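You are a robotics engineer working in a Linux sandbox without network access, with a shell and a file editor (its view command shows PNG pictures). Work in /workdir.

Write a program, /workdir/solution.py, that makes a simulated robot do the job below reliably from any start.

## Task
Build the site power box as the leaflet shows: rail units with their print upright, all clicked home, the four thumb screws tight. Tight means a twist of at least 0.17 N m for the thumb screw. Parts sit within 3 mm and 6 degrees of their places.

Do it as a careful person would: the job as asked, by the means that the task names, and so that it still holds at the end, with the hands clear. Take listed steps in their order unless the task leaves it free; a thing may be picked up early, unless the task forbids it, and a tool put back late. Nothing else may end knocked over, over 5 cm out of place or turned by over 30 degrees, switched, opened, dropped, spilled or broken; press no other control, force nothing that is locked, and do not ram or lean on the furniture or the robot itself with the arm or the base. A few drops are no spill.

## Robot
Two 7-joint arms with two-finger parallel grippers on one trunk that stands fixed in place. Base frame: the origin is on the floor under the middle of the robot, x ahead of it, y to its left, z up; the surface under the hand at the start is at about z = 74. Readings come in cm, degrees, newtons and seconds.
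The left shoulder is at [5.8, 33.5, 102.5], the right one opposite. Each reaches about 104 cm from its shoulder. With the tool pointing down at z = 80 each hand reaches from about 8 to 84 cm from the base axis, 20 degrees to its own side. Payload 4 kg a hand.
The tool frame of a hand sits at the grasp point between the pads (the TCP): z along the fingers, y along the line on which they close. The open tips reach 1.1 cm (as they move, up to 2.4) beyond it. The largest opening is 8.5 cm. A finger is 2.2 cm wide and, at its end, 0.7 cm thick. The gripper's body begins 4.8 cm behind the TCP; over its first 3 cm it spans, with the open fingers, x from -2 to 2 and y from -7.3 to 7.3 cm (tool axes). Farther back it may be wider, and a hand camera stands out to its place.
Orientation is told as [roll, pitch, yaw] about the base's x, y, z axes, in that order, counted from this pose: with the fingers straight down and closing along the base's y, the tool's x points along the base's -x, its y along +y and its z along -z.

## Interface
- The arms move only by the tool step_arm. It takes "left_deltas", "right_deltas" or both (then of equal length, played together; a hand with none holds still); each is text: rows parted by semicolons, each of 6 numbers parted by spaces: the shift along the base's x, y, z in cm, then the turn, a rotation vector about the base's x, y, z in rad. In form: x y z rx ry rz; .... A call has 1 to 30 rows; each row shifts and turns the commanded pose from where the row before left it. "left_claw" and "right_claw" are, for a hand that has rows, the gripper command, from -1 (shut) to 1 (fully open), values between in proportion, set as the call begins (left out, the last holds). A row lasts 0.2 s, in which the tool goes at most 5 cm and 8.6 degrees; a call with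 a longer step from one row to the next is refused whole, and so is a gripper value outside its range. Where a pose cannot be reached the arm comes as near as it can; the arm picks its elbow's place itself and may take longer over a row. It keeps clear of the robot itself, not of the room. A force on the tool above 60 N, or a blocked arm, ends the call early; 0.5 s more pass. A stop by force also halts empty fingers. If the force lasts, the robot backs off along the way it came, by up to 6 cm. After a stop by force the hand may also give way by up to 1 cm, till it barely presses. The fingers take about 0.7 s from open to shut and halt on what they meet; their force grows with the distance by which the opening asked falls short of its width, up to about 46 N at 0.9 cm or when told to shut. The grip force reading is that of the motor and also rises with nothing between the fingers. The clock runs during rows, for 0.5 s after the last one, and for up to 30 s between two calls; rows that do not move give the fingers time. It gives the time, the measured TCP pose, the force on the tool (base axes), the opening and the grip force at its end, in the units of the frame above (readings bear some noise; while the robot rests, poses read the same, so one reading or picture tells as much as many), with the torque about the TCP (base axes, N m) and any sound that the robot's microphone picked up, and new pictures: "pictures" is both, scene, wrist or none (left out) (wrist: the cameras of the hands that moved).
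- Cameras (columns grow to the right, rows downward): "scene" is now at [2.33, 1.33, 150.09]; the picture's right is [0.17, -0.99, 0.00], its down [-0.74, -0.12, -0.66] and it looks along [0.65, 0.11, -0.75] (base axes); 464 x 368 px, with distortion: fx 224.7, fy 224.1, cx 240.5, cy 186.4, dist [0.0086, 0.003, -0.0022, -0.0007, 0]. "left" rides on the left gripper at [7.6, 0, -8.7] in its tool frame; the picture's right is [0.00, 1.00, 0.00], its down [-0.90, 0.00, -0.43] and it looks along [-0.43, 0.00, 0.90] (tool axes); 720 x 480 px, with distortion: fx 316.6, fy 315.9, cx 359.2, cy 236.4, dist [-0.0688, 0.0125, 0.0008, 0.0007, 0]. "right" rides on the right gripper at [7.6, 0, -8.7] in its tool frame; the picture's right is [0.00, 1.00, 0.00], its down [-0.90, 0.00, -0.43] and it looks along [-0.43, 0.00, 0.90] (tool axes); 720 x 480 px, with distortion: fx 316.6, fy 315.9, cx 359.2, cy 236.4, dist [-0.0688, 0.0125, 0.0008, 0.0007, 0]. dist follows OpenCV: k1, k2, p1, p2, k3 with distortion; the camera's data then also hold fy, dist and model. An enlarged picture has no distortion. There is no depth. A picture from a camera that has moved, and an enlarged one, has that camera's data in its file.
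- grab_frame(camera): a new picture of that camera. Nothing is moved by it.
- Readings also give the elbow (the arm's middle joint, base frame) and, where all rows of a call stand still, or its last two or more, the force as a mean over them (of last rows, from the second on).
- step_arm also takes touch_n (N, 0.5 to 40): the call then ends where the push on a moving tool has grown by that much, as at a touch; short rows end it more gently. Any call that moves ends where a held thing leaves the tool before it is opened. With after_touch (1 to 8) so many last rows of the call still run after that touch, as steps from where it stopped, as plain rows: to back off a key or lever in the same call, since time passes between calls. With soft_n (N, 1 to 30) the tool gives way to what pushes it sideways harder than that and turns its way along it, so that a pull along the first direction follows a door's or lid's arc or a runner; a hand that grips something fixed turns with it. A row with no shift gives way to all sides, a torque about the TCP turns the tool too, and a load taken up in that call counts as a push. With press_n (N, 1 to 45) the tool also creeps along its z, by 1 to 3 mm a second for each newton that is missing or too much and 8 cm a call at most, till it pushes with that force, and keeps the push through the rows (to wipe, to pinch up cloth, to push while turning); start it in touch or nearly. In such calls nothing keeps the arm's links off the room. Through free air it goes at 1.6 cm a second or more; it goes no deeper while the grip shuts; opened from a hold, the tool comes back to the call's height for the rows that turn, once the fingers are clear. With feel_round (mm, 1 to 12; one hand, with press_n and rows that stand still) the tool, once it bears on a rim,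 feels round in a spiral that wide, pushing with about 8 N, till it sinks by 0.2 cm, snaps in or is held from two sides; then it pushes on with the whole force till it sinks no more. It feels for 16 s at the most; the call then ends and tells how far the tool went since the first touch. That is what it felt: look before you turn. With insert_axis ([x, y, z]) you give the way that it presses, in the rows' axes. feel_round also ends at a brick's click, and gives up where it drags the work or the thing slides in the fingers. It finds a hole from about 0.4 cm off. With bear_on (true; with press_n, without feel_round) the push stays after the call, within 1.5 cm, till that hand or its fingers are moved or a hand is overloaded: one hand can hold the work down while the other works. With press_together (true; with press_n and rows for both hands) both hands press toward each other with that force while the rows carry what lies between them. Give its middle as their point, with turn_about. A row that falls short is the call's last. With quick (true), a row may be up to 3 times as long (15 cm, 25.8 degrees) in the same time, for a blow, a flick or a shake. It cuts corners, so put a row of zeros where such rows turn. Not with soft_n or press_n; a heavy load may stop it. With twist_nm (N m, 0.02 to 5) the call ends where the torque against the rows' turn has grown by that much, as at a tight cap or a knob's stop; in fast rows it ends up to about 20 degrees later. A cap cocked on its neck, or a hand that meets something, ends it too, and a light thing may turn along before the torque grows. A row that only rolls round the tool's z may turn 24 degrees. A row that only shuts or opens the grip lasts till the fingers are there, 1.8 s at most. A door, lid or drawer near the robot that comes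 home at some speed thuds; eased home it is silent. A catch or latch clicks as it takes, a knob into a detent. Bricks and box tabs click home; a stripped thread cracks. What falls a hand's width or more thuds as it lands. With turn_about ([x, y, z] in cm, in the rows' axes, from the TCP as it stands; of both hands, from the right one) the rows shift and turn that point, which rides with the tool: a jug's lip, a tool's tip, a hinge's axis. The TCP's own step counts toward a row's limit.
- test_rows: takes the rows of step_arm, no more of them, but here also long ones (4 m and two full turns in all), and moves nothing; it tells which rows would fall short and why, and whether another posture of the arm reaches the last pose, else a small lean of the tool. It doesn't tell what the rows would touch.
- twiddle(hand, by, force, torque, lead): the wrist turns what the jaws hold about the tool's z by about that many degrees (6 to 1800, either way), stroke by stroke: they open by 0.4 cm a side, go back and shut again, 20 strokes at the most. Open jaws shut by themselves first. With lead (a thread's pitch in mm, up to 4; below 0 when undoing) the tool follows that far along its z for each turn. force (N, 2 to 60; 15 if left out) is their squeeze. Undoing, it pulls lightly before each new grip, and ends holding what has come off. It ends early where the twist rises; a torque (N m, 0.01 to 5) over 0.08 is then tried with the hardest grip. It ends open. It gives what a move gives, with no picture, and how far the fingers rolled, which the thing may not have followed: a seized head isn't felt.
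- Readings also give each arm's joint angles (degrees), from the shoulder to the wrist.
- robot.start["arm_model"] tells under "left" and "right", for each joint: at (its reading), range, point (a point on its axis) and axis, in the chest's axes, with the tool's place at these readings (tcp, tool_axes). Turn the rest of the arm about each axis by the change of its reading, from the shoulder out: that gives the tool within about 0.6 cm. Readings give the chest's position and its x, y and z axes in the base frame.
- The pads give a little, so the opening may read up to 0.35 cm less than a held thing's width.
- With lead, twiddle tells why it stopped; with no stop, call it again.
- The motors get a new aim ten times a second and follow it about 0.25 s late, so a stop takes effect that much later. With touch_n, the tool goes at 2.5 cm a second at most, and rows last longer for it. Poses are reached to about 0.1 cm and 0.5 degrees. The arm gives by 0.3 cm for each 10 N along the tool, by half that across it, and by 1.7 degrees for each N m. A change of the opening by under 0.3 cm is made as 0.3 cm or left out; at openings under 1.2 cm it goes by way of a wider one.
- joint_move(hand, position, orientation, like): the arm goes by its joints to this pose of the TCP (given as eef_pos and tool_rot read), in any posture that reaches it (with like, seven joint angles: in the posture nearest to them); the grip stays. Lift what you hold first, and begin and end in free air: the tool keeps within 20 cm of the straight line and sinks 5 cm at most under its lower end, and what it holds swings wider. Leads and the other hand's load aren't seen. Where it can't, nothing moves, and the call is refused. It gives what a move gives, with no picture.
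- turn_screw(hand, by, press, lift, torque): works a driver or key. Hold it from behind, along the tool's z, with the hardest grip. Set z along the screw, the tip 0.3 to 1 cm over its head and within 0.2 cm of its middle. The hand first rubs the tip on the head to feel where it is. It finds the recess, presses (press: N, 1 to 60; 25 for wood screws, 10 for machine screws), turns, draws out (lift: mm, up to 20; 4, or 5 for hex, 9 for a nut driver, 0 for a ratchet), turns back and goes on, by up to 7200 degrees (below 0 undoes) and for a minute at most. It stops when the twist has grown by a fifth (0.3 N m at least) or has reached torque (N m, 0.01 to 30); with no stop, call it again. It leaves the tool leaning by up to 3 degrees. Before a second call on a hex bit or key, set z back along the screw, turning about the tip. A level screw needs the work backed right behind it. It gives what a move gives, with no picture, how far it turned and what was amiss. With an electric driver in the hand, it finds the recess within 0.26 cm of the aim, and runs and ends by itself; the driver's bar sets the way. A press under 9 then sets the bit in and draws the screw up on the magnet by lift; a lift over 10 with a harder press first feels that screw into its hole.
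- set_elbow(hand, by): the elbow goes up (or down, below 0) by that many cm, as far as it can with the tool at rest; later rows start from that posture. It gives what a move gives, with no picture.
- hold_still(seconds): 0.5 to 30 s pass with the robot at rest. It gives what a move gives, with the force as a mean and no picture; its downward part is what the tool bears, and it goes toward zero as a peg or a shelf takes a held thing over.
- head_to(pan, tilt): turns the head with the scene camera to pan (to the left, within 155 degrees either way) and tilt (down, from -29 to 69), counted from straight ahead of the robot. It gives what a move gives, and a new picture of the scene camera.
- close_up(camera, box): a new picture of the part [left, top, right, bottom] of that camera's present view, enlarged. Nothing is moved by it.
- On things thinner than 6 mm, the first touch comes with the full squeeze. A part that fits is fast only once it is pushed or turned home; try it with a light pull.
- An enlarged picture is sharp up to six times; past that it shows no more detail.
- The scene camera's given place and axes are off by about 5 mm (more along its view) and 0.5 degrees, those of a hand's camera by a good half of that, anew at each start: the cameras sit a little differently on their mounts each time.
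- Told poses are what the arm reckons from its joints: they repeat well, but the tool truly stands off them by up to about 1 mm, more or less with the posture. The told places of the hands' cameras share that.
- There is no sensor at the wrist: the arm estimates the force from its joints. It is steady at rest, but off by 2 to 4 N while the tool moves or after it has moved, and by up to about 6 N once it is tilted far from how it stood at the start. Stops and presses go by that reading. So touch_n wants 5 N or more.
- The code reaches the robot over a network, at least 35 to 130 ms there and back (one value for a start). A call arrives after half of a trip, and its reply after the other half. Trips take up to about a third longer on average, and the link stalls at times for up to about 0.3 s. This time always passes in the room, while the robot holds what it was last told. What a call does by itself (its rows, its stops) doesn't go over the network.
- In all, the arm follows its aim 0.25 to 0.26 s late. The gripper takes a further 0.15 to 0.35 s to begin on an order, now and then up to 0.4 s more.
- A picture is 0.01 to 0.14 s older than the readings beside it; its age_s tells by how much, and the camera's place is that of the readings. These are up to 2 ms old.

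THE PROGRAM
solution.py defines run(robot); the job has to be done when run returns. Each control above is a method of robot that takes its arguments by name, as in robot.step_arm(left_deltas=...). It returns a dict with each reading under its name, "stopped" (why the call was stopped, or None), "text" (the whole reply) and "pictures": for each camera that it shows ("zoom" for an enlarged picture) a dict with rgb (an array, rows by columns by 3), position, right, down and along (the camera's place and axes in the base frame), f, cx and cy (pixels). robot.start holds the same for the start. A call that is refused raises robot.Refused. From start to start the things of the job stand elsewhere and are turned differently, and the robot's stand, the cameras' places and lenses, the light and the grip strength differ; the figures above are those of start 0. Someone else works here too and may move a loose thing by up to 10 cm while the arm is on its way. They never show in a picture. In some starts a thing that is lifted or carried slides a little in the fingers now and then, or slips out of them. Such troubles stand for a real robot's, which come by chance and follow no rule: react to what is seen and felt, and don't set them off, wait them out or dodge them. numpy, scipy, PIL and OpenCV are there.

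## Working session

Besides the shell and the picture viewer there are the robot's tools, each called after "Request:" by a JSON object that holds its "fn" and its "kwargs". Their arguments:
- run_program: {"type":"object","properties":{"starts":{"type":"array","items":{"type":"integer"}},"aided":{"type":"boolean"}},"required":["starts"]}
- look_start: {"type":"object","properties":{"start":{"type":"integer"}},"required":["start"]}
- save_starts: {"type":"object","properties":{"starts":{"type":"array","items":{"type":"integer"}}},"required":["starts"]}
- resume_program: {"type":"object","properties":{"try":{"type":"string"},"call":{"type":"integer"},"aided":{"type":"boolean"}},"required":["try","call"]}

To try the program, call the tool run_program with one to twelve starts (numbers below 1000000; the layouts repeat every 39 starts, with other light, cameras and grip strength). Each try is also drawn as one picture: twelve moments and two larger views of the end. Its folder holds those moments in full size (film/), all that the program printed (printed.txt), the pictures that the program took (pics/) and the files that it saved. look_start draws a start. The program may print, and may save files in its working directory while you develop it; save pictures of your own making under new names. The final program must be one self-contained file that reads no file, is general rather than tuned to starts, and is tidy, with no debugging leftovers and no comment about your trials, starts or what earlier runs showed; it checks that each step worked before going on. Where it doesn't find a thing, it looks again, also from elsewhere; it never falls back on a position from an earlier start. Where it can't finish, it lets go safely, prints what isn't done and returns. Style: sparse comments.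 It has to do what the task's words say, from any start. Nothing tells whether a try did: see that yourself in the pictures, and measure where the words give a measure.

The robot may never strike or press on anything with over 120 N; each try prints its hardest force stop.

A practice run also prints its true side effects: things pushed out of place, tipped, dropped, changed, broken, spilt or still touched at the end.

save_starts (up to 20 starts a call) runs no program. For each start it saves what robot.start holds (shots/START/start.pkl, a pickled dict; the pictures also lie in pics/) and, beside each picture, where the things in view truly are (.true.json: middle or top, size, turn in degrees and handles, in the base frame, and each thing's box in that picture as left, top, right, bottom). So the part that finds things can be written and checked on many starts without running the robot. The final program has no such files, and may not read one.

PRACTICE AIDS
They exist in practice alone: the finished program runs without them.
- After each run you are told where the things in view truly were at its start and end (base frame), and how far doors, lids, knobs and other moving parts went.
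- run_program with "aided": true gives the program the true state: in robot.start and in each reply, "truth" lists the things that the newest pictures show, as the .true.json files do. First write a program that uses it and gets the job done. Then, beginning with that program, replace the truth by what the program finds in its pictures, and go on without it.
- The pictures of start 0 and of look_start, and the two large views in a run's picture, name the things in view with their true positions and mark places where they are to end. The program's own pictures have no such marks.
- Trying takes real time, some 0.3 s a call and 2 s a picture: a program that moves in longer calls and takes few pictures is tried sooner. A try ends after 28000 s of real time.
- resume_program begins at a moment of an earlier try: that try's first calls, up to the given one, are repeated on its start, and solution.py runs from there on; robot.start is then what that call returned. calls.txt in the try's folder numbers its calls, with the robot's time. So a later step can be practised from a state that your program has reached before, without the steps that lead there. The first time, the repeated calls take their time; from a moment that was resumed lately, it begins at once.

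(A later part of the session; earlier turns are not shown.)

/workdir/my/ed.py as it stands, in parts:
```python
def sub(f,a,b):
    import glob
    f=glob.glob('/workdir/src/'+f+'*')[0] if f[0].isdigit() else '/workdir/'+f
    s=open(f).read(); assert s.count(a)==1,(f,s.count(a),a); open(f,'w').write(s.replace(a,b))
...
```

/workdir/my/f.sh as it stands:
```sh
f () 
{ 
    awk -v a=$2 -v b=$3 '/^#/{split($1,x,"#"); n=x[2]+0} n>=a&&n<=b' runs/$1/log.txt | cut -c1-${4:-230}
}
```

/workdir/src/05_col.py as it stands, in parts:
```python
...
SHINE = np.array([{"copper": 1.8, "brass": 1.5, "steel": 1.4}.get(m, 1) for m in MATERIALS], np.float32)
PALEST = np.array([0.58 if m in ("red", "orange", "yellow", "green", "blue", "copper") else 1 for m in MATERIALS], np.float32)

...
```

```bash
cd /workdir; cat src/40_arm.py; cat my/dbg.py my/e1.py my/env.py
```

```text
# ---------------------------------------------------------------- arms

class Kinematics:
    UPPER, FORE = 42.08, 31.43
    SWIVELS = np.arange(-45.0, 61.0, 15.0)

    def __init__(self, start, hand):
        model = start["arm_model"][hand]
        points = np.array(model["point"]) + start["chest position"]
        self.side = 1 if hand == "left" else -1
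        self.signs = np.array([-self.side, 1, self.side, 1, self.side, 1, self.side])
        self.shoulder = np.r_[points[0, :2], points[1, 2]]
        self.hand = np.linalg.norm(np.subtract(model["tcp"], model["point"][5]))
        self.limits = np.array(model["range"])
        self.flange = np.eye(3)
        self.flange = self.chain(model["at"])[0][:3, :3].T @ np.array(model["tool_axes"]).T

    def chain(self, joints):
        """Tool pose, and each joint's axis and place."""
        frame, place, axes, places = np.eye(3), self.shoulder, [], []
        for k, length in enumerate((0, 0, self.UPPER, 0, self.FORE, 0, self.hand)):
            axes.append(self.signs[k] * frame[:, 1 if k % 2 else 2])
            places.append(place)
            frame = frame @ turn("y" if k % 2 else "z", self.signs[k] * joints[k])
            place = place + length * frame[:, 2]
        return pose(place, frame @ self.flange), np.array(axes), np.array(places)

    def margin(self, joints):
        return np.minimum(joints - self.limits[:, 0], self.limits[:, 1] - joints)

    def solve(self, tools):
        """The best elbow-up posture for each tool pose, and its strain (inf when out of reach)."""
        wrist = backed(tools, self.hand)[..., None, :3, 3]
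        length = np.linalg.norm(wrist - self.shoulder, axis=-1, keepdims=True)
        out = (wrist - self.shoulder) / length
        along = (self.UPPER ** 2 - self.FORE ** 2 + length ** 2) / (2 * length)
        aside, swivel = unit(np.cross(Z, out)), np.radians(self.SWIVELS)[:, None]
        bend = np.cos(swivel) * np.cross(out, aside) + self.side * np.sin(swivel) * aside
        elbow = along * out + np.sqrt(np.maximum(self.UPPER ** 2 - along ** 2, 0)) * bend

        def polar(v):
            return np.degrees(np.arctan2(v[..., 1], v[..., 0])), np.degrees(np.arccos(np.clip(unit(v)[..., 2], -1, 1)))

        j1, j2 = polar(elbow)
        behind = np.sum(elbow[..., :2] * out[..., :2], -1) < 0
        j1, j2 = np.where(behind, j1 - 180 * np.sign(j1), j1), np.where(behind, -j2, j2)
        frame = turn("z", j1) @ turn("y", j2)
        j3, j4 = polar(np.einsum("...ji,...j->...i", frame, length * out - elbow))
        rest = np.swapaxes(frame @ turn("z", j3) @ turn("y", j4), -1, -2) @ tools[..., None, :3, :3] @ self.flange.T
        j5, j6 = polar(rest[..., 2])
        j7 = np.degrees(np.arctan2(rest[..., 2, 1], -rest[..., 2, 0]))
        joints = np.stack([j1, j2, j3, j4, j5, j6, j7], -1) * self.signs
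        margin = self.margin(joints)[..., [0, 1, 2, 4, 5, 6]].min(-1)
        slack, outward = self.UPPER + self.FORE - length[..., 0], wrist[..., 1] * self.side
        strain = (((self.SWIVELS - 7) / 35) ** 2 + (np.maximum(30 - margin, 0) / 12) ** 2 + (np.maximum(30 - j6, 0) / 12) ** 2
                  + (np.maximum(5 - slack, 0) / 2) ** 2 + (np.maximum(j4 - 115, 0) / 12) ** 2 + (np.minimum(outward + 8, 0) / 12) ** 2)
        in_the_way = (wrist[..., 0] < 24) & (outward < 45) | (wrist[..., 0] < 12) | (outward < -27)
        strain[(margin < 6) | (slack < 0.8) | (j4 > 136) | (j6 < 10) | in_the_way] = np.inf
        best = strain.argmin(-1)[..., None]
        return np.take_along_axis(joints, best[..., None], -2)[..., 0, :], np.take_along_axis(strain, best, -1)[..., 0]

    def strain(self, tools):
        return self.solve(tools)[1]

    def follow(self, joints, path):
        """The posture after following a path with the least joint motion, or None if a joint runs out."""
        joints = np.array(joints, float)
        for goal in path:
            for _ in range(3):
                tool, axes, places = self.chain(joints)
                jacobian = np.r_[np.cross(axes, tool[:3, 3] - places).T / 100, axes.T]
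                error = np.r_[(goal[:3, 3] - tool[:3, 3]) / 100, rotvec(goal[:3, :3] @ tool[:3, :3].T)]
                joints += np.degrees(jacobian.T @ np.linalg.solve(jacobian @ jacobian.T + 1e-5 * np.eye(6), error))
            if self.margin(joints).min() < 2 or np.linalg.norm(error) > 0.005:
                return None
        return joints


def glide(a, b, step=4.8, extra_turns=0, pivot=0.0):
    """Poses from a to b. The point pivot cm behind the tool goes straight; the roll may go the long way round."""
    a, b = backed(a, pivot), backed(b, pivot)
    swing = rotvec(aligning(a[:3, 2], b[:3, 2]))
    roll = heading((spin(swing) @ a[:3, :3]).T @ b[:3, :3]) + 360 * extra_turns
    n = int(np.ceil(max(distance(a, b), np.hypot(np.degrees(np.linalg.norm(swing)), roll) * 4.8 / 8.3, 1e-3) / step))
    t = np.arange(1, n + 1)[:, None] / n
    return list(backed(pose(a[:3, 3] + t * (b[:3, 3] - a[:3, 3]), spin(t * swing) @ a[:3, :3] @ turn("z", t[:, 0] * roll)), -pivot))


def arch(path, lacking):
    """The lowest arch over a path that gives each pose the height it lacks, in steps as long as a row allows."""
    path = np.array(path)
    heights = path[:, 2, 3] + np.maximum(lacking, 0)
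    along = np.arange(len(path))
    points = np.r_[np.c_[along, heights], [[0, 0], [along[-1], 0]]]
    knots = np.sort([k for k in ConvexHull(points).vertices if k < len(path)])
    path[:, 2, 3] = np.interp(along, knots, heights[knots])
    dense = [path[0]] + [at for a, b in zip(path, path[1:]) for at in glide(a, b, 1.0)]
    kept = dense[:1]
    for at, following in zip(dense[1:], dense[2:]):
        if distance(kept[-1], following) > 4.9 or angle(kept[-1], following) > 8.4:
            kept.append(at)
    return kept + dense[-1:]


class Arm:
    def __init__(self, robot, name, readings):
        self.robot, self.name, self.readings = robot, name, readings
        self.kinematics, self.camera = Kinematics(robot.start, name), Camera()
        self.aim, self.opening = self.tool, WIDEST
        self.mount = inv(self.tool) @ camera_pose(robot.start["pictures"][name])
        self.held = self.hold = self.grasp = None
        self.clicked = False

    def reading(self, key):
        return np.array(self.readings[f"{self.name}_{key}"], float)

    @property
    def tool(self):
        return pose(self.reading("eef_pos"), Rotation.from_euler("xyz", self.reading("tool_rot"), degrees=True).as_matrix() @ DOWN)

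    @property
    def gap(self):
        return float(self.reading("finger_gap"))

    @property
    def emptied(self):
        return self.held is not None and self.gap < grasps_of(self.held.kind).widths[self.grasp] - 0.5

    @property
    def bulk(self):
        """Points all over the hand and what it holds."""
        points = box_points(sum(hand_boxes(min(self.gap, self.opening), max(self.gap, self.opening)), []), 2.5)
        return np.vstack([points, apply(self.hold, bulk_points(self.held.kind))]) if self.held else points

    def call(self, control, **arguments):
        try:
            reply = getattr(self.robot, control)(**arguments)
        except self.robot.Refused as refusal:
            raise Failed(f"{control} was refused: {refusal}") from refusal
        self.readings.update(reply)
        self.clicked |= any("heard" in line and "snap" in line for line in reply["text"].splitlines())
        return reply

    def run(self, path, opening=None, **options):
        """Plays tool poses as rows and returns the last reply."""
        if opening is not None:
            self.opening = opening
            options[f"{self.name}_claw"] = float(np.clip(2 * opening / WIDEST - 1, -1, 1))
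        for first in range(0, len(path), 30):
            steps = list(itertools.pairwise([self.aim] + path[first:first + 30]))
            rows = [np.r_[b[:3, 3] - a[:3, 3], rotvec(b[:3, :3] @ a[:3, :3].T)] for a, b in steps]
            text = ";".join(" ".join(f"{v:.5f}" for v in row) for row in rows)
            reply = self.call("step_arm", **{f"{self.name}_deltas": text}, **options)
            self.aim = steps[-1][1]
            if reply["stopped"]:
                way = np.array([at for a, b in steps for at in [a] + glide(a, b, 0.05)])
                self.aim = way[np.argmin(distance(way, self.tool) + angle(way, self.tool) / 10)]
                break
        return reply

    def line(self, goal, step=4.8, **options):
        return self.run(glide(self.aim, goal, step), **options)

    def grip(self, opening):
        return self.run([self.aim], opening=opening)

    def swing(self, goal):
        joints, strain = self.kinematics.solve(goal)
        like = {"like": joints.round(1).tolist()} if np.isfinite(strain) else {}
        euler = Rotation.from_matrix(goal[:3, :3] @ DOWN).as_euler("xyz", degrees=True)
        self.call("joint_move", hand=self.name, position=goal[:3, 3].tolist(), orientation=euler.tolist(), **like)
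        self.aim = goal

    def picture(self, box, shadow=0.25):
        reply = self.call("close_up", camera=self.name, box=list(box))
        return Picture(reply["pictures"]["zoom"], self.camera, self.tool, self.gap, shadow)

    def lower(self, goal, force, near):
        """Goes toward goal until the hand is near it or is stopped twice at one place."""
        stop = None
        while self.line(goal, 2.0, touch_n=force)["stopped"] and not self.emptied and distance(self.tool, goal) > near:
            if stop is not None and distance(stop, self.tool) < 0.3:
                break
            stop = self.tool
        return distance(self.tool, goal) <= near and not self.emptied

    def route(self, start, joints, goal, relief, then):
        """The shortest path over the relief to a pose above goal from which the arm can go on, or None."""
        bulk, best = self.bulk, None
        for extra_turns in (0, 1, -1):
            line = np.array([start] + glide(start, goal, 1.5, extra_turns, self.kinematics.hand))
            over = arch(line, relief.lacking(line, bulk, 3))
            path = (glide(start, over[0], 3.0) if distance(start, over[0]) > 0.1 else []) + over[1:]
            if best is None or len(path) < len(best):
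                reached = self.kinematics.follow(joints, path + [goal, *then])
                if reached is not None and self.comfortable(reached):
                    best = path
        return best

    def within_reach(self, tool):
        """The pose, drawn toward the shoulder as far as need be."""
        inward = unit((self.kinematics.shoulder - tool[:3, 3]) * (1, 1, 0))
        tools = pose(np.outer([0, 1.5, 3, 4.5], inward)) @ tool
        return tools[np.argmax(np.isfinite(self.kinematics.strain(tools)))]

    def comfortable(self, joints):
        places = self.kinematics.chain(joints)[2]
        return self.kinematics.margin(joints).min() > 4 and places[3, 2] > self.kinematics.shoulder[2] + 2 and abs(joints[2]) < 125

    def travel(self, goal, relief, then=(), opening=None):
        """Goes to goal, or as far above it as the relief asks."""
        self.opening = self.opening if opening is None else opening
        for afresh in (False, True):
            if afresh:
                self.unwind(goal, relief, then)
            path = self.route(self.aim, self.reading("joint angles"), goal, relief, then)
            if path is not None:
                self.free(path + path[-1:], opening)
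                self.aim = self.tool
                if distance(self.aim, path[-1]) < 1 and angle(self.aim, path[-1]) < 3:
                    return
        raise Failed(f"the {self.name} arm finds no way")

    def free(self, path, opening=None):
        """Plays a path on which nothing should be met or lost."""
        stopped = self.run(path, opening)["stopped"]
        if stopped or self.emptied:
            raise Failed(f"the {self.name} arm was interrupted: {stopped}")

    def hubs(self, like):
        """High, near poses that are turned much like the given one, the easiest first."""
        level = pose((0, 0, 0), aligning(like[:3, 2], -Z) @ like[:3, :3])
        turns = np.concatenate([yawed([0, -20, 20]) @ level, pose(rotation=like[None, :3, :3])])
        hubs = (pose(grid([42, 50], self.kinematics.side * np.array([5, 20, 35, 50]), [101]))[:, None] @ turns).reshape(-1, 4, 4)
        costs = self.kinematics.strain(hubs) + distance(hubs, like) / 20 + angle(hubs, like) / 40 + (hubs[:, 0, 3] - 42) / 8
        return hubs[np.argsort(costs)[:np.isfinite(costs).sum()]]

    def unwind(self, goal, relief, then):
        """Takes a fresh posture, high above the table, from which goal can be reached."""
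        fit_for_goal = (hub for hub in self.hubs(goal)[:12] if self.route(hub, self.kinematics.solve(hub)[0], goal, relief, then))
        fresh = next(fit_for_goal, None)
        if fresh is None:
            raise Failed(f"the {self.name} arm finds no way")
        inward = pose((42, self.kinematics.side * np.clip(self.aim[1, 3] * self.kinematics.side, 15, 50), 101), self.aim[:3, :3])
        joints = self.reading("joint angles")
        paths = (self.route(self.aim, joints, hub, relief, ()) for hub in [*self.hubs(self.aim)[:6], inward])
        self.free(next(filter(None, paths), None) or glide(self.aim, raised(self.aim, max(0, 101 - self.aim[2, 3]))))
        self.swing(fresh)


# ======== DEBUG
import time, pickle, traceback, os, re
LOG = open("log.txt", "w")
def log(*a):
    print(*a, file=LOG, flush=True)
def fmt(m):
    return "%s t%.0f h%.0f" % (np.round(m[:3, 3], 2), np.degrees(np.arccos(min(1, abs(m[2, 2])))), heading(m))
def diff(a, b):
    d = inv(a) @ b
    return "%s %s" % (np.round(d[:3, 3], 2), np.round(np.degrees(rotvec(d[:3, :3])), 1))
NCALL, TRUTH, JOB = [0], [None], [None]
_call = Arm.call
def call(self, control, **arguments):
    t0 = self.readings["time_s"]
    reply = _call(self, control, **arguments)
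    NCALL[0] += 1
    if reply.get("truth"): TRUTH[0] = reply["truth"]
    opts = {k: (v.count(";") + 1 if isinstance(v, str) else np.round(v, 2).tolist()) for k, v in arguments.items() if k not in ("hand", "camera", "box")}
    extra = [l for l in reply["text"].split("\n") if not re.match(r"(left|right|chest|head|time_s)[_ :]", l) and l.strip() and l != reply["stopped"]]
    if control != "close_up":
        log("#%d %.0fs %s %s" % (NCALL[0], reply["time_s"], control[:5], " ".join("%s=%s" % (k.replace("left_", "L").replace("right_", "R"), v) for k, v in opts.items())),
            "| %s t%.0f F%s g%.2f" % (self.tool[:3, 3].round(2), tilt(self.tool), self.reading("wrist_force").round(0), self.gap),
            "STOP " + re.sub(r"stopped in row|\(\w+ hand\)|; the commanded pose now lies on the row's line, as far along as the tool got", "", reply["stopped"]).replace("the force on the tool changed by as much as was asked", "touch") if reply["stopped"] else "", " / ".join(extra)[:VERBOSE])
    return reply
VERBOSE = 400
Arm.call = call
def draw(p, things, name):
    im = p.rgb.copy()
    for t in things:
        if not p.shows(t.centre, -250): continue
        e = Edges(t, [q for o in things if o is not t for q in o.parts], p, .2)
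        if not e.count: continue
        near = (e.weights * np.exp(-(e.offsets / max(.06 / e.pixel, 1.3)) ** 2 / 2)).max(1)
        for u, n, c in zip(p.project(e.points), near, e.crease):
            cv2.circle(im, tuple((u * 16).round().astype(int)), 12, (0, 255, 255) if c else (255, 0, 255) if n > .15 else (255, 255, 0) if n > .04 else (255, 0, 0), -1, cv2.LINE_AA, 4)
    cv2.imwrite(name, im[..., ::-1], [1, 88])
_picture = Arm.picture
LAST = [None]
def picture(self, box, shadow=0.25):
    p = LAST[0] = _picture(self, box, shadow)
    d = dict(png=cv2.imencode(".png", p.rgb)[1], told=p.told, f=p.focal, cx=p.middle[0], cy=p.middle[1], tool=self.tool, gap=self.gap, shadow=shadow, arm=self.name,
             held=self.held and KINDS.index(self.held.kind), hold=self.hold, planned=self.held and inv(grasps_of(self.held.kind).tools[self.grasp]), truth=TRUTH[0], snap=snapshot(JOB[0]))
    pickle.dump(d, open("p%03d.pkl" % NCALL[0], "wb"))
    return LAST[0]
Arm.picture = picture
def truth_error(t):
    if not TRUTH[0] or t.kind in (SCREW, WINDOW, STRIP, LEAFLET): return ""
    d = min(TRUTH[0], key=lambda q: np.linalg.norm(q["centre"] - t.centre))
    return "e%s" % np.round(t.centre - d["centre"], 1)
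_look = Job.look
def look(self, arm, focus):
    for t in self.scene.known: t.merit = None
    before, hold = {t: t.pose for t in self.scene.known}, arm.hold
    r = _look(self, arm, focus)
    draw(LAST[0], self.scene.known + ([arm.held] if arm.held else []), "v%03d.jpg" % NCALL[0])
    log("  look v%03d" % NCALL[0], "odd", [o.round() for o in r], "; ".join("%s %.2f %s" % (t.kind.name[:6], t.merit, "LOST" if t.pose is None else "d%.2f%s %s" % (np.linalg.norm(t.centre - apply(p, t.kind.shape.centre)), "o" * t.oriented, truth_error(t))) for t, p in before.items() if t.merit is not None))
    if arm.held: log("  hold %.2f" % arm.held.merit, np.round(apply(arm.hold, arm.held.kind.shape.centre) - apply(hold, arm.held.kind.shape.centre), 2), np.round(np.degrees(rotvec(arm.hold[:3, :3] @ hold[:3, :3].T)), 1), truth_error(arm.held))
    return r
Job.look = look
_take = Job.take
def take(self, move):
    g = grasps_of(move.thing.kind)
    log("TAKE", move.thing.kind.name, move.arm.name, "cost %.1f w%.1f tilt %.0f/%.0f" % (move.cost, g.widths[move.grasp], tilt(move.thing.pose @ move.hold), tilt(move.goal @ move.hold)), fmt(move.thing.pose), "->", "seat" if move.anchor else fmt(move.goal))
    return _take(self, move)
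Job.take = take
_init = Job.__init__
def init(self, robot):
    _init(self, robot); JOB[0] = self
Job.__init__ = init
_search, _lose = Scene.search, Scene.lose
def search(self, *a, **k):
    before = self.lost; _search(self, *a, **k)
    if len(before) < 8: log("NOTE search@%d" % NCALL[0], " ".join("%s:%s" % (t.kind.name[:5], "-" if t.pose is None else "%.2f%s" % (t.merit, t.centre.round().astype(int))) for t in before))
def lose(self, thing):
    log("NOTE lost@%d %s %.2f" % (NCALL[0], thing.kind.name[:5], getattr(thing, "merit", None) or 0)); _lose(self, thing)
Scene.search, Scene.lose = search, lose
_survey = Job.survey
def survey(self):
    _survey(self)
    log("SURVEY lost", [t.kind.name for t in self.scene.lost], "; ".join("%s %.2f%s %s" % (t.kind.name[:6], t.merit, "o" * t.oriented, np.round(t.centre).astype(int)) for t in self.scene.known))
    for a in self.arms: log(" cam", a.camera.gain.round(2), diff(np.eye(4), a.camera.correction))
Job.survey = survey
KINDS = [CASE, LEAFLET, STRIP] + [k for k, _ in STEPS]
def snapshot(job):
    s = job.scene
    return dict(table=s.table, active=job.active.name, seated=[(KINDS.index(k), p) for k, p in s.case.seated],
                things=[(KINDS.index(t.kind), t.pose, t.oriented, t.handled) for t in s.things],
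                arms=[(a.camera.correction, a.camera.gain, a.mount, a.aim, a.opening) for a in job.arms], call=NCALL[0])
_advance = Job.advance
def advance(self, kind, seat):
    pickle.dump(snapshot(self), open("s%03d.pkl" % NCALL[0], "wb"))
    log("== %s at call %d cpu %.0f real %.0f" % (kind.name, NCALL[0], time.process_time(), time.time() - T0))
    return _advance(self, kind, seat)
Job.advance = advance
T0 = time.time()
def restore(robot, path):
    d = pickle.load(open(path, "rb"))
    first = pickle.load(open("/workdir/shots/0/start.pkl", "rb"))
    class R:
        start = {**first, **{k: v for k, v in robot.start.items() if k != "pictures"}}
        def __getattr__(self, k): return getattr(robot, k)
    job = Job(R())
    job.scene = Scene(d["table"]); job.scene.things = []
    for k, p, o, h in d["things"]:
        t = job.scene.case if KINDS[k] is CASE else Thing(KINDS[k])
        t.pose, t.oriented, t.handled = p, o, h
        job.scene.things.append(t)
    job.scene.case.seated = [(KINDS[k], p) for k, p in d["seated"]]
    for a, v in zip(job.arms, d["arms"]): a.camera.correction, a.camera.gain, a.mount, a.aim, a.opening = v
    job.active = job.arms[HANDS.index(d["active"])]
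    NCALL[0] = d["call"]
    return job
def guarded(f):
    try: f()
    except Exception:
        log(traceback.format_exc()); print(traceback.format_exc().strip().split("\n")[-1])
    print("calls", NCALL[0], "cpu %.0f real %.0f" % (time.process_time(), time.time() - T0))
_run = run
def run(robot):
    guarded(lambda: _run(robot))
    job = JOB[0]
    def f():
        c = job.scene.case
        for yaw in (None,):
            p = job.overlook(c.centre, 30); draw(p, job.scene.known, 'end.jpg'); cv2.imwrite('end_raw.jpg', p.rgb[..., ::-1])
        job.park(job.active)
    guarded(f)
import glob,json,pickle,time,os
from PIL import Image
exec(''.join(open(f).read() for f in sorted(glob.glob('/workdir/src/*.py'))))
def truth(s):
    T={}
    for f in glob.glob(f'/workdir/shots/{s%39}/pics/*.true.json'):
        d=json.load(open(f))
        for t in (d if isinstance(d,list) else d['things']): T[t['name'],tuple(t['centre'])]=t
    return list(T.values())
MOUNT=pose([7.6,0,-8.7],np.array([[0,1,0],[-.9026,0,-.4305],[-.4305,0,.9026]]).T)
def loadpic(f,cam,gap=8.5):
    d=json.load(open(f+'.json')); d['rgb']=np.array(Image.open(f+'.png').convert('RGB'))
    return Picture(d,cam,camera_pose(d)@inv(MOUNT),gap)
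def overlay(p,things,others=[]):
    im=p.rgb.copy()
    for t in things:
        e=Edges(t,[q for o in things if o is not t for q in o.parts]+others,p,.2)
        if not e.count: continue
        near=(e.weights*np.exp(-(e.offsets/max(.06/e.pixel,1.3))**2/2)).max(1)
        for u,n,c in zip(p.project(e.points),near,e.crease): cv2.circle(im,tuple((u*16).round().astype(int)),12,(0,255,255) if c else (255,0,255) if n>.15 else (255,0,0) if n>.04 else (0,0,0),-1,cv2.LINE_AA,4)
    return im
def show(ims,cols=2,f='/workdir/my/m.png',k=1):
    ims=[cv2.resize(i,(int(720*k),int(482*k)),interpolation=cv2.INTER_AREA) for i in ims]; ims+= [ims[0]*0]*(-len(ims)%cols)
    Image.fromarray(np.vstack([np.hstack(ims[i:i+cols]) for i in range(0,len(ims),cols)])).save(f)
def loadsurvey(run,n=6):
    z=sorted(glob.glob(f'/workdir/runs/{run}/pics/*_zoom.png'))[:2*n]; cams=[Camera(),Camera()]
    pics=[loadpic(f[:-4],cams[i//n]) for i,f in enumerate(z)]
    for i,c in enumerate(cams): c.balance(pics[n*i:n*i+n])
    return pics,cams
KINDS=[CASE,LEAFLET,STRIP]+[k for k,_ in STEPS]
def loadscene(f,cams=None):
    d=pickle.load(open(f,'rb')); S=Scene(d['table']); S.things=[]
    for k,p,o,h in d['things']:
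        t=S.case if KINDS[k] is CASE else Thing(KINDS[k]); t.pose,t.oriented=p,o; S.things.append(t)
    S.case.seated=[(KINDS[k],p) for k,p in d['seated']]
    if cams:
        for c,a in zip(cams[::-1],d['arms']): c.correction,c.gain=a[:2]
    return S
def crop(p,t,others,r,sz=300,dots=True):
    c=p.project(t.centre); M=np.float32([[sz/2/r,0,sz/2-c[0]*sz/2/r],[0,sz/2/r,sz/2-c[1]*sz/2/r]]); im=cv2.warpAffine(p.rgb,M,(sz,sz),flags=cv2.INTER_CUBIC)
    e=Edges(t,others,p,.3)
    if e.count and dots:
        near=(e.weights*np.exp(-(e.offsets/max(.1/e.pixel,1.3))**2/2)).max(1)
        for u,n,cr in zip(p.project(e.points)@M[:,:2].T+M[:,2],near,e.crease): cv2.circle(im,tuple((u*16).round().astype(int)),22,(0,255,255) if cr else (255,0,255) if n>.2 else (255,255,0) if n>.08 else (255,0,0),-1,cv2.LINE_AA,4)
    return im
def tile(ims,cols):
    ims=ims+[ims[0]*0]*(-len(ims)%cols); Image.fromarray(np.vstack([np.hstack(ims[i:i+cols]) for i in range(0,len(ims),cols)])).save('/workdir/my/m.png')
def scene_of(d):
    S=Scene(d['table']); S.things=[]
    for k,p,o,h in d['things']:
        t=S.case if KINDS[k] is CASE else Thing(KINDS[k]); t.pose,t.oriented=p,o; S.things.append(t)
    S.case.seated=[(KINDS[k],p) for k,p in d['seated']]
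    return S
def loaddump(f):
    d=pickle.load(open(f,'rb')); c=Camera(); c.correction,c.gain=d['snap']['arms'][HANDS.index(d['arm'])][:2]; T=d['told']
    p=Picture(dict(rgb=cv2.imdecode(d['png'],1),position=T[:3,3],right=T[:3,0],down=T[:3,1],along=T[:3,2],f=d['f'],cx=d['cx'],cy=d['cy']),c,d['tool'],d['gap'],d['shadow'])
    return p,scene_of(d['snap']),d
```

```bash
cd /workdir; cat my/par.sh my/p1.py my/ed.py my/gpar.sh my/g3.py my/sum.py; ls runs | tail -30; ls runs/018_start40 | head -20; ls runs/018_start*/p*.pkl | wc -l; df -h /workdir | tail -1
```

```text
export OMP_NUM_THREADS=1 OPENBLAS_NUM_THREADS=1; cd /workdir
(python my/p1.py 0 7 10 16 > /tmp/a.txt 2>&1 & python my/p1.py 21 27 38 3 > /tmp/b.txt 2>&1; wait); cat /tmp/a.txt /tmp/b.txt
import sys
exec(open('/workdir/my/env.py').read())
def survey(s,run='008'):
    z=sorted(glob.glob(f'/workdir/runs/{run}_start{s}/pics/*_zoom.png')); cams=[Camera(),Camera()]
    pics=[loadpic(f[:-4],cams[i//4]) for i,f in enumerate(z)]
    for i,c in enumerate(cams): c.balance(pics[4*i:4*i+4])
    table=np.array([float(v) for v in open(f'/workdir/runs/{run}_start{s}/printed.txt').readline().split()[1:3]])
    t0=time.time(); S=Scene(table); S.search(pics,LARGE,True); t1=time.time()
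    calibrate(pics,[t for t in S.known if t.kind is not LEAFLET],[]); S.search(pics); tr=truth(s); out=[]
    for t in S.known:
        d=min(tr,key=lambda q:np.linalg.norm(q['centre']-t.centre)); e=np.linalg.norm(d['centre']-t.centre)
        intr=t.kind not in(LEAFLET,STRIP,WINDOW,SCREW)
        out.append('%s %.2f%s'%(t.kind.name[:7],t.merit,(' BAD %.1f'%e if e>.45 or abs(t.pose[2,2]-np.cos(np.radians(d['tilt'])))>.15 else '') if intr else ' u%.0f'%t.pose[2,2]*(t.kind is SCREW)))
    print(s,'t %.0f %.0f'%(t1-t0,time.time()-t1),'LOST',[t.kind.name for t in S.lost],'|',', '.join(out))
    return pics,S
if __name__=='__main__':
    for s in sys.argv[1:]:
        pics,S=survey(int(s)); pickle.dump([(t.kind.name,t.pose) for t in S.things],open(f'/workdir/my/lab{s}.pkl','wb'))
    show([overlay(pics[i],S.known) for i in (0,2,3,4,6,7)],3,k=.95)
def sub(f,a,b):
    import glob
    f=glob.glob('/workdir/src/'+f+'*')[0] if f[0].isdigit() else '/workdir/'+f
    s=open(f).read(); assert s.count(a)==1,(f,s.count(a),a); open(f,'w').write(s.replace(a,b))
def between(f,a,b,new):
    import glob
    f=glob.glob('/workdir/src/'+f+'*')[0] if f[0].isdigit() else '/workdir/'+f
    s=open(f).read(); i=s.index(a); j=s.index(b,i+1) if b else len(s); open(f,'w').write(s[:i]+new+s[j:])
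export OMP_NUM_THREADS=1 OPENBLAS_NUM_THREADS=1; cd /workdir
(python my/g3.py $1 > /tmp/a.txt 2>&1 & python my/g3.py $2 > /tmp/b.txt 2>&1; wait); cat /tmp/a.txt /tmp/b.txt
import sys
exec(open('/workdir/my/env.py').read())
NAMES={'power box case':CASE,'power box cover':COVER,'copper busbar':BUSBAR,'cable gland':GLAND,'yellow site outlet':YELLOW_OUTLET,'blue site outlet':BLUE_OUTLET,**{k.name:k for k in RAIL_UNITS}}
class Rob: pass
def world(s):
    r=Rob(); r.start=pickle.load(open(f'/workdir/shots/{s}/start.pkl','rb')); rd=dict(r.start); arms=[Arm(r,h,rd) for h in HANDS]
    S=Scene(table_middle(r.start['pictures']['scene']))
    if os.path.exists(f'/workdir/my/lab{s}.pkl'):
        for t,(n,p) in zip(S.things,pickle.load(open(f'/workdir/my/lab{s}.pkl','rb'))):
            if t.kind in (LEAFLET,STRIP,SCREW,WINDOW): t.pose=p
    else:
        S.things[1].pose=pose([S.table[0]+12,S.table[1],74],turn('z',-90)); S.things[2].pose=pose([S.table[0]-23,S.table[1]-2,74],turn('z',90))
    for d in truth(s):
        k=NAMES[d['name']]; t=next((t for t in S.lost if t.kind is k),None)
        if t: t.pose=pose(np.array(d['centre'])*(1,1,0),turn('z',d['yaw']+180*(d['tilt']>0 and k in OUTLETS)))@k.rests[int(d['tilt']>0)]
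    return S,arms
if __name__=='__main__':
  for s in map(int,sys.argv[1:]):
    S,arms=world(s); out=[]; t0=time.time(); n=0
    for kind,place in STEPS:
        seat=pose(place); o=kind.name[:4]+':'
        for tries in range(6):
            things=[t for t in S.known if t.kind is kind]
            if not things: break
            try: m=next_move(S,arms,things,seat)
            except Failed as e: o+='FAIL'; S.things.remove(things[0]); break
            n+=1; g=grasps_of(m.thing.kind)
            o+='%s%s%.0f/%.0f%s(%.0f)'%('*'*(m.thing.kind is not kind),m.arm.name[0],tilt(m.thing.pose@m.hold),tilt(m.goal@m.hold),'W'*int(g.widths[m.grasp]>7)+'L'*int(not upright(m.goal)),m.cost)
            m.arm.aim=raised(m.goal@m.hold,8); m.thing.pose=m.goal; m.thing.handled+=1
            if m.anchor is S.case: S.things.remove(m.thing); break
        else: o+='LOOP'
        S.case.seated.append((kind,seat)); out.append(o)
    print(s,S.case.pose[:2,3].round(),'n',n,'t%.0f'%(time.time()-t0),' '.join(out),flush=True)
"""compact log summary: python my/sum.py RUN [from_call]"""
import sys,re
for run in sys.argv[1].split(','):
    first=int(sys.argv[2]) if len(sys.argv)>2 else 0
    n=0; out=''; print('###',run)
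    for l in open(f'/workdir/runs/{run}/log.txt'):
        l=l.rstrip(); m=re.match(r'#(\d+)',l)
        if m: n=int(m[1])
        if n<first: continue
        if l.startswith('TAKE'):
            k=re.match(r'TAKE (.*) (left|right) cost (\S+) w(\S+) tilt (\S+)',l); out+='\n%d %s %s w%s %s%s'%(n,k[1][:5],k[2][0],k[4],k[5],'S' if 'seat' in l else '')
        elif l.startswith('  hold'): out+=' h'+l[7:11]
        elif l.startswith('  proud'): out+=' p'+l[8:]
        elif l.startswith('FAILED'): out+=' !%d %s'%(n,l[7:60])
        elif l.startswith('SURVEY'): out+=l[:l.index(']')+1]
        elif l.startswith('NOTE'): out+=' '+l[5:]
        elif m:
            if 'heard' in l: out+=' '+re.search(r'heard: (\w+)',l)[1]
            if 'twist_nm' in l: out+=' T'+(re.search(r'STOP +(\d+)',l)[1] if 'STOP' in l else '-')
            elif 'STOP' in l and ': touch' not in l: out+=' STOP@%d %s'%(n,l[l.index('STOP')+5:][:70])
            if ' joint ' in l: out+=' J'
    print(out)
006_start29
007_start29
008_start0
008_start10
008_start16
008_start21
008_start27
008_start3
008_start38
008_start7
009_start2
010_start2
011_start2
011_start29
011_start3
011_start7
012_start7
013_start7
014_start7
015_start7
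016_start7
017_start7
018_start40
018_start44
018_start47
018_start48
018_start50
018_start52
018_start53
018_start55
calls.txt
film
film.png
log.txt
p005.pkl
p007.pkl
p009.pkl
p011.pkl
p013.pkl
p016.pkl
p018.pkl
p020.pkl
p022.pkl
p024.pkl
p026.pkl
p028.pkl
p030.pkl
p032.pkl
p034.pkl
p036.pkl
1876
/dev/vda        252G  4.0G   78G   5% /
```

```bash
cd /workdir/my; python - <<'E'
from ed import *
sub('05','("red", "orange", "yellow", "green", "blue", "copper") else','("red", "orange", "yellow", "green", "blue") else')
E
cd ..; time bash my/par.sh
```

```text
0 t 7 30 LOST [] | case 0.95, leaflet 0.91, screw h 0.96, cable g 0.92, busbar 0.59, main sw 0.73, earth l 0.73, surge a 0.77, supply  0.78, circuit 0.85, circuit 0.80, circuit 0.64, neutral 0.84, earth b 0.91, yellow  0.78, blue ou 0.90, blue ou 0.85, cover 0.94, thumb s 0.89 u0, thumb s 0.86 u0, thumb s 0.84 u0, thumb s 0.79 u0, window 0.88
7 t 9 32 LOST [] | case 0.92, leaflet 0.88, screw h 0.99, cable g 0.94, busbar 0.42, main sw 0.85, earth l 0.64, surge a 0.95, supply  0.77, circuit 0.84, circuit 0.81, circuit 0.73, neutral 0.85, earth b 0.95, yellow  0.80, blue ou 0.92, blue ou 0.84, cover 0.94, thumb s 0.86 u0, thumb s 0.85 u0, thumb s 0.80 u0, thumb s 0.80 u0, window 0.92
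10 t 8 27 LOST [] | case 0.93, leaflet 0.85, screw h 0.99, cable g 0.98, busbar 0.74, main sw 0.73, earth l 0.83, surge a 0.90, supply  0.82, circuit 0.92, circuit 0.88, circuit 0.84, neutral 0.86, earth b 0.89, yellow  0.82, blue ou 0.87, blue ou 0.87, cover 0.82, thumb s 0.83 u0, thumb s 0.82 u0, thumb s 0.82 u0, thumb s 0.77 u0, window 0.87
16 t 8 37 LOST [] | case 0.93, leaflet 0.90, screw h 0.99, cable g 0.87, busbar 0.58, main sw 0.73, earth l 0.66, surge a 0.86, supply  0.79, circuit 0.87, circuit 0.71, circuit 0.92, neutral 0.82, earth b 0.88, yellow  0.88, blue ou 0.81, blue ou 0.81, cover 0.96, thumb s 0.85 u0, thumb s 0.81 u0, thumb s 0.79 u0, thumb s 0.69 u0, window 0.80
21 t 7 30 LOST [] | case 0.91, leaflet 0.86, screw h 0.93, cable g 0.80, busbar 0.62, main sw 0.87, earth l 0.71, surge a 0.78, supply  0.85, circuit 0.84, circuit 0.77, circuit 0.77, neutral 0.84, earth b 0.98, yellow  0.82, blue ou 0.87, blue ou 0.77, cover 0.89, thumb s 0.84 u0, thumb s 0.84 u0, thumb s 0.81 u0, thumb s 0.71 u0, window 0.60
27 t 7 45 LOST ['cable gland', 'earth leakage trip'] | case 0.94, leaflet 0.90, screw h 0.99, busbar 0.82, main sw 0.81, surge a 0.65, supply  0.67, circuit 0.86, circuit 0.81, circuit 0.71, neutral 0.69, earth b 0.82, yellow  0.59, blue ou 0.81, blue ou 0.67, cover 0.97, thumb s 0.76 u0, thumb s 0.74 u0, thumb s 0.69 u0, thumb s 0.67 u0, window 0.97
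38 t 8 25 LOST [] | case 0.91, leaflet 0.90, screw h 0.99, cable g 0.92, busbar 0.77, main sw 0.83, earth l 0.76, surge a 0.92, supply  0.84, circuit 0.80, circuit 0.78, circuit 0.76, neutral 0.92, earth b 0.92, yellow  0.82, blue ou 0.88, blue ou 0.87, cover 0.86, thumb s 0.87 u0, thumb s 0.78 u0, thumb s 0.75 u0, thumb s 0.75 u0, window 0.93
3 t 7 28 LOST [] | case 0.91, leaflet 0.87, screw h 0.98, cable g 0.89, busbar 0.82, main sw 0.88, earth l 0.75, surge a 0.93, supply  0.73, circuit 0.86, circuit 0.85, circuit 0.72, neutral 0.78, earth b 0.92, yellow  0.83, blue ou 0.87, blue ou 0.77, cover 0.97, thumb s 0.88 u0, thumb s 0.83 u0, thumb s 0.82 u0, thumb s 0.82 u0, window 0.95
real	2m40.838s
user	5m17.408s
sys	0m0.716s
```

```bash
cd /workdir; for r in runs/01[1278]_start*; do grep -n "left the tool\|interrupted: None\|slipped" $r/log.txt /dev/null | grep -v FAILED.*held | cut -c1-230; done; grep -c TAKE runs/01[128]_start*/log.txt
```

```text
runs/011_start3/log.txt:213:#189 377s step_ Rdeltas=18 | z85.54 err[ 0.91 15.29 -4.57] a101.2 F[ 1. -1. -1.] g0.00 STOP  14 : the held thing left the tool; the commanded pose is now the measured one 
runs/018_start40/log.txt:182:#152 300s step_ Ldeltas=27 | [ 69.46 -16.56  83.77] t45 F[-1. -0.  1.] g3.44 STOP  24 : the held thing left the tool; the commanded pose is now the measured one 
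runs/018_start40/log.txt:283:#228 460s step_ Rdeltas=2 | [ 80.07 -32.36  78.33] t45 F[-0. -2. -0.] g1.73 STOP  2 : the held thing left the tool; the commanded pose is now the measured one 
runs/018_start47/log.txt:642:#531 908s step_ Rdeltas=18 | [ 57.52 -11.66  82.7 ] t60 F[ 0.  4. -3.] g3.20 STOP  18 : the held thing left the tool; the commanded pose is now the measured one 
runs/018_start47/log.txt:723:#594 1046s step_ Ldeltas=8 | [57.01  3.57 89.19] t0 F[-1.  1. -0.] g0.00 STOP  5 : the held thing left the tool; the commanded pose is now the measured one 
runs/018_start50/log.txt:188:#154 332s step_ Rdeltas=30 | [ 70.38 -25.29  86.6 ] t0 F[-0. -0. -0.] g2.76 STOP  8 : the held thing left the tool; the commanded pose is now the measured one 
runs/018_start50/log.txt:254:#203 438s step_ Rdeltas=24 | [ 64.38 -25.92  85.37] t44 F[-1. -1.  0.] g0.16 STOP  18 : the held thing left the tool; the commanded pose is now the measured one 
runs/018_start50/log.txt:267:#212 455s step_ Rdeltas=14 | [ 61.42 -29.23  82.97] t36 F[-1. -2.  0.] g0.16 STOP  12 : the held thing left the tool; the commanded pose is now the measured one 
runs/018_start50/log.txt:348:#271 568s step_ Rdeltas=2 touch_n=10 | [ 60.63 -28.95  81.57] t45 F[-1. -0.  1.] g3.40 STOP  2 : the held thing left the tool; the commanded pose is now the measured one 
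runs/018_start50/log.txt:651:#503 1003s step_ Ldeltas=12 | [60.32  4.68 90.2 ] t0 F[-0. -1.  1.] g0.00 STOP  9 : the held thing left the tool; the commanded pose is now the measured one 
runs/011_start2/log.txt:55
runs/011_start29/log.txt:5
runs/011_start3/log.txt:19
runs/011_start7/log.txt:49
runs/012_start7/log.txt:2
runs/018_start40/log.txt:27
runs/018_start44/log.txt:38
runs/018_start47/log.txt:49
runs/018_start48/log.txt:39
runs/018_start50/log.txt:40
runs/018_start52/log.txt:4
runs/018_start53/log.txt:3
runs/018_start55/log.txt:39
```

```bash
cd /workdir; python my/sum.py 018_start50 | cut -c1-330
```

```text
### 018_start50
 search@31 cable:- search@33 cable:0.72[34 23 76]SURVEY lost []
34 cable l w3.4 15/15S h0.74 p-0.02 p-0.03
48 busba l w1.0 0/0S h0.71 p0.08 p0.07
62 main  r w4.5 30/60 h0.87
75 main  r w4.5 15/15S h0.68 p0.24 snap p-0.05
88 earth r w4.5 0/0S h0.92 p0.15 snap p0.01
101 surge r w4.4 15/15 !104 the fingers met something at the surge arrester
106 surge r w4.4 15/15 !112 the fingers met something at the surge arrester J
116 surge r w4.4 30/30 !119 the fingers met something at the surge arrester
120 surge r w4.4 30/30 !123 the fingers met something at the surge arrester
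124 surge r w4.4 0/0 h0.98
136 surge r w4.5 45/45 h0.85
148 surge r w4.5 0/0S STOP@154  8 : the held thing left the tool; the commanded pose is now the measu !154 the right arm was interrupted: stopped in row 8 (righ lost@154 surge 0.82 search@156 surge:0.56[ 71 -27  77]
157 surge r w4.5 0/0S h0.96 p0.08 snap p-0.06
170 suppl r w4.5 30/60 J h0.82
184 suppl r w4.5 0/0S h0.78 p0.08 snap p-0.07
197 circu r w4.5 45/45 STOP@203  18 : the held thing left the tool; the commanded pose is now the meas !203 the right arm was interrupted: stopped in row 18 (rig lost@203 circu 0.92 search@205 circu:0.91[ 72 -26  75]
206 circu r w4.5 45/45 STOP@212  12 : the held thing left the tool; the commanded pose is now the meas !212 the right arm was interrupted: stopped in row 12 (rig lost@212 circu 0.96 search@214 circu:0.84[ 64 -28  75]
215 circu r w4.5 45/45 h0.89
227 circu r w4.5 0/0S h0.95 p0.11 snap p-0.04
241 circu r w4.4 0/0 !245 the fingers met something at the circuit breaker
246 circu r w4.4 15/15 !249 the fingers met something at the circuit breaker
250 circu r w4.4 15/15 h0.85
262 circu r w4.5 45/45 h0.87 STOP@271  2 : the held thing left the tool; the commanded pose is now the measu !271 something is under the circuit breaker lost@271 circu 0.87 search@273 circu:0.87[ 61 -27  77]
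274 circu r w4.5 0/0S h0.99 p0.20 snap p-0.23
287 circu r w4.5 30/60 J h0.92
301 circu r w4.5 0/0S h0.97 p0.13 snap p0.02
314 neutr r w4.5 45/45 h0.85
326 neutr r w4.5 0/0S h0.76 p0.13 snap p0.01
339 earth r w4.5 0/0 h0.50
351 earth r w4.5 45/45 h0.40
363 earth r w4.5 0/0S h0.96 p0.09 snap p-0.03
377 yello l w4.4 35/45 h0.95
390 yello r w4.4 0/0S h0.90 p0.09 snap p-0.07
403 blue  r w4.4 10/10 h0.27 !413 something is under the blue outlet h0.35 h0.37 h0.36 lost@431 blue  0.36 search@433 blue :0.85[ 72 -34  77]
434 blue  r w4.4 10/10 h0.81
446 blue  r w4.4 35/45 h0.77
458 blue  r w4.4 0/0S h0.90 p0.11 snap p-0.04
471 blue  r w4.4 35/45 h0.84
483 blue  r w4.4 0/0S h0.92 p0.09 snap p-0.06
497 cover l w1.3 0/0S STOP@503  9 : the held thing left the tool; the commanded pose is now the measu !503 the left arm was interrupted: stopped in row 9 (left  lost@503 cover 0.86 lost@505 case 0.34 search@505 case:- cover:- search@507 case:- cover:- search@509 case:- cover:- search@511 case:- cover:- search@513 case:- cover:- 
```

```bash
cd /workdir; . my/f.sh; f 018_start47 586 606 230; echo; f 018_start50 495 505 230; for r in 012_start7 018_start44 018_start48 018_start55 018_start47; do grep -A14 "TAKE cover" runs/$r/log.txt | grep "hold\|TAKE" | cut -c1-150; done
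```

```text
#586 1027s step_ Rdeltas=2 | [ 54.93 -11.62  82.94] t45 F[ 2.  3. -6.] g5.61  
== circuit breaker at call 586 cpu 176 real 1162
#587 1032s step_ Rdeltas=19 Rclaw=1.0 | [ 35.96 -47.93 104.97] t0 F[ 2.  0. -3.] g8.53  
#588 1037s step_ Ldeltas=15 Lclaw=1.0 | [54.06 -9.94 88.97] t0 F[-0.  2.  0.] g8.53  
  look v589 odd [] case 0.73 d0.07o e[0.  0.1 0. ]; circui 0.83 d0.13o e[0.1 0.  0. ]; yellow 0.79 d0.09 e[ 0. -0.  0.]; thumb  0.87 d0.02o ; circui 0.73 d0.02o e[ 0.1 -0.   0. ]
TAKE circuit breaker left cost 1.1 w4.5 tilt 0/0 [53.97 -9.91 74.  ] t0 h-59 -> seat
#590 1039s step_ Ldeltas=2 Lclaw=0.31 | [54.   -9.95 84.7 ] t0 F[0. 1. 0.] g5.61  
#591 1041s step_ Ldeltas=2 touch_n=12 | [53.99 -9.97 80.78] t0 F[-0.  1.  0.] g5.61  
#592 1043s step_ Ldeltas=1 Lclaw=-1.0 | [53.98 -9.99 80.82] t0 F[-0.  1.  0.] g4.49  
#593 1044s step_ Ldeltas=2 | [ 53.96 -10.01  82.33] t0 F[ 0.  1. -2.] g4.49  
#594 1046s step_ Ldeltas=8 | [57.01  3.57 89.19] t0 F[-1.  1. -0.] g0.00 STOP  5 : the held thing left the tool; the commanded pose is now the measured one 
FAILED the left arm was interrupted: stopped in row 5 (left hand): the held thing left the tool; the commanded pose is now the measured one
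NOTE lost@594 circu 0.73
== circuit breaker at call 594 cpu 178 real 1176
#595 1048s step_ Ldeltas=4 Lclaw=1.0 | [ 57.04   4.46 102.82] t0 F[ 0.  1. -0.] g8.53  
NOTE lost@596 thumb 0.16
NOTE search@596 thumb:0.71[54 -3 75] circu:0.80[56 -9 75]
#597 1053s step_ Ldeltas=13 Lclaw=1.0 | [ 36.02  47.97 104.94] t0 F[0. 1. 0.] g8.53  
#598 1057s step_ Rdeltas=15 Rclaw=1.0 | [ 55.46 -14.49  83.67] t45 F[-0.  3. -3.] g8.53  
  look v599 odd [] case 0.54 d0.29o e[ 0.1 -0.2  0. ]; yellow 0.73 d0.43 e[ 0.3 -0.4  0. ]; thumb  0.94 d0.32o ; circui 0.59 d0.26o e[ 0.1 -0.3  0. ]
TAKE circuit breaker right cost 5.8 w4.5 tilt 45/45 [56.22 -6.28 74.9 ] t90 h-95 -> [57.5 -6.5 74. ] t0 h-30
#600 1060s step_ Rdeltas=2 Rclaw=0.31 | [ 55.63 -12.78  80.1 ] t45 F[-0.  2. -4.] g5.61  
#601 1062s step_ Rdeltas=2 touch_n=12 | [ 55.64 -12.7   76.64] t45 F[-0.  3. -2.] g5.61  
#602 1063s step_ Rdeltas=1 Rclaw=-1.0 | [ 55.63 -12.7   76.67] t45 F[-1.  3. -2.] g4.49  
#603 1064s step_ Rdeltas=2 | [ 55.62 -12.67  78.13] t45 F[-1.  2. -8.] g4.49  
#604 1068s step_ Rdeltas=17 | [55.96 -5.66 82.49] t45 F[-0. -2. -4.] g4.49  
  look v605 odd [] thumb  0.99 d0.00o 
  hold 0.93 [-0.08 -0.08  0.09] [ 0.2  0.4 -0.3] e[0.1 0.  0. ]
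#606 1070s step_ Rdeltas=1 | [55.94 -5.68 82.45] t45 F[-1. -2. -4.] g4.49  

#495 987s step_ Rdeltas=2 | [ 54.72 -12.37  84.36] t1 F[ 1. -0. -0.] g5.52  
== cover at call 495 cpu 153 real 1146
#496 991s step_ Rdeltas=14 Rclaw=1.0 | [ 35.98 -47.97 104.93] t0 F[1. 0. 0.] g8.52  
#497 994s step_ Ldeltas=13 Lclaw=1.0 | [64.18 32.96 87.85] t0 F[1. 0. 0.] g8.52  
  look v498 odd [] cover 0.86 d0.11o e[ 0.1  0.1 -0. ]; window 0.81 d0.04o 
TAKE cover left cost 1.3 w1.3 tilt 0/0 [65.28 33.18 74.  ] t0 h-88 -> seat
#499 996s step_ Ldeltas=3 Lclaw=-0.43 | [64.14 33.17 82.77] t0 F[1. 0. 2.] g2.44  
#500 998s step_ Ldeltas=2 touch_n=12 | [64.25 33.14 79.76] t0 F[ 0. -0.  2.] g2.44  
#501 999s step_ Ldeltas=1 Lclaw=-1.0 | [64.24 33.14 79.78] t0 F[-1. -1.  1.] g1.40  
#502 1000s step_ Ldeltas=2 | [64.24 33.14 81.29] t0 F[-0. -1. -1.] g1.40  
#503 1003s step_ Ldeltas=12 | [60.32  4.68 90.2 ] t0 F[-0. -1.  1.] g0.00 STOP  9 : the held thing left the tool; the commanded pose is now the measured one 
FAILED the left arm was interrupted: stopped in row 9 (left hand): the held thing left the tool; the commanded pose is now the measured one
NOTE lost@503 cover 0.86
== cover at call 503 cpu 154 real 1159
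#504 1005s step_ Ldeltas=10 Lclaw=1.0 | [50.33 -1.77 99.67] t25 F[2. 0. 1.] g8.52  
NOTE lost@505 case 0.34
NOTE search@505 case:- cover:-
TAKE cover left cost 1.0 w1.3 tilt 0/0 [58.71 31.08 74.  ] t0 h3 -> seat
  hold 0.91 [ 0.05  0.02 -0.06] [-0.1 -0.1  0.2] e[-0.   0.   0.1]
TAKE cover left cost 1.9 w1.3 tilt 15/15 [73.84 51.58 74.  ] t0 h-167 -> seat
  hold 0.93 [-0.16  0.07  0.37] [ 0.2 -0.1  0.1] e[0.1 0.  0.1]
TAKE cover left cost 1.3 w1.3 tilt 0/0 [61.92 48.87 74.  ] t0 h-88 -> seat
  hold 0.98 [ 0.04 -0.05  0.01] [0.2 0.1 0. ] e[ 0.1  0.1 -0. ]
TAKE cover left cost 1.0 w1.3 tilt 0/0 [61.71 57.82 74.  ] t0 h35 -> seat
  hold 0.96 [ 0.11 -0.07 -0.08] [ 0.  -0.2  0. ] e[-0.1  0.   0. ]
TAKE cover left cost 1.5 w1.3 tilt 0/0 [68.92 58.37 74.  ] t0 h143 -> seat
  hold 0.98 [ 0.1   0.02 -0.1 ] [-0.  -0.  -0.2] e[0.  0.1 0.1]
```

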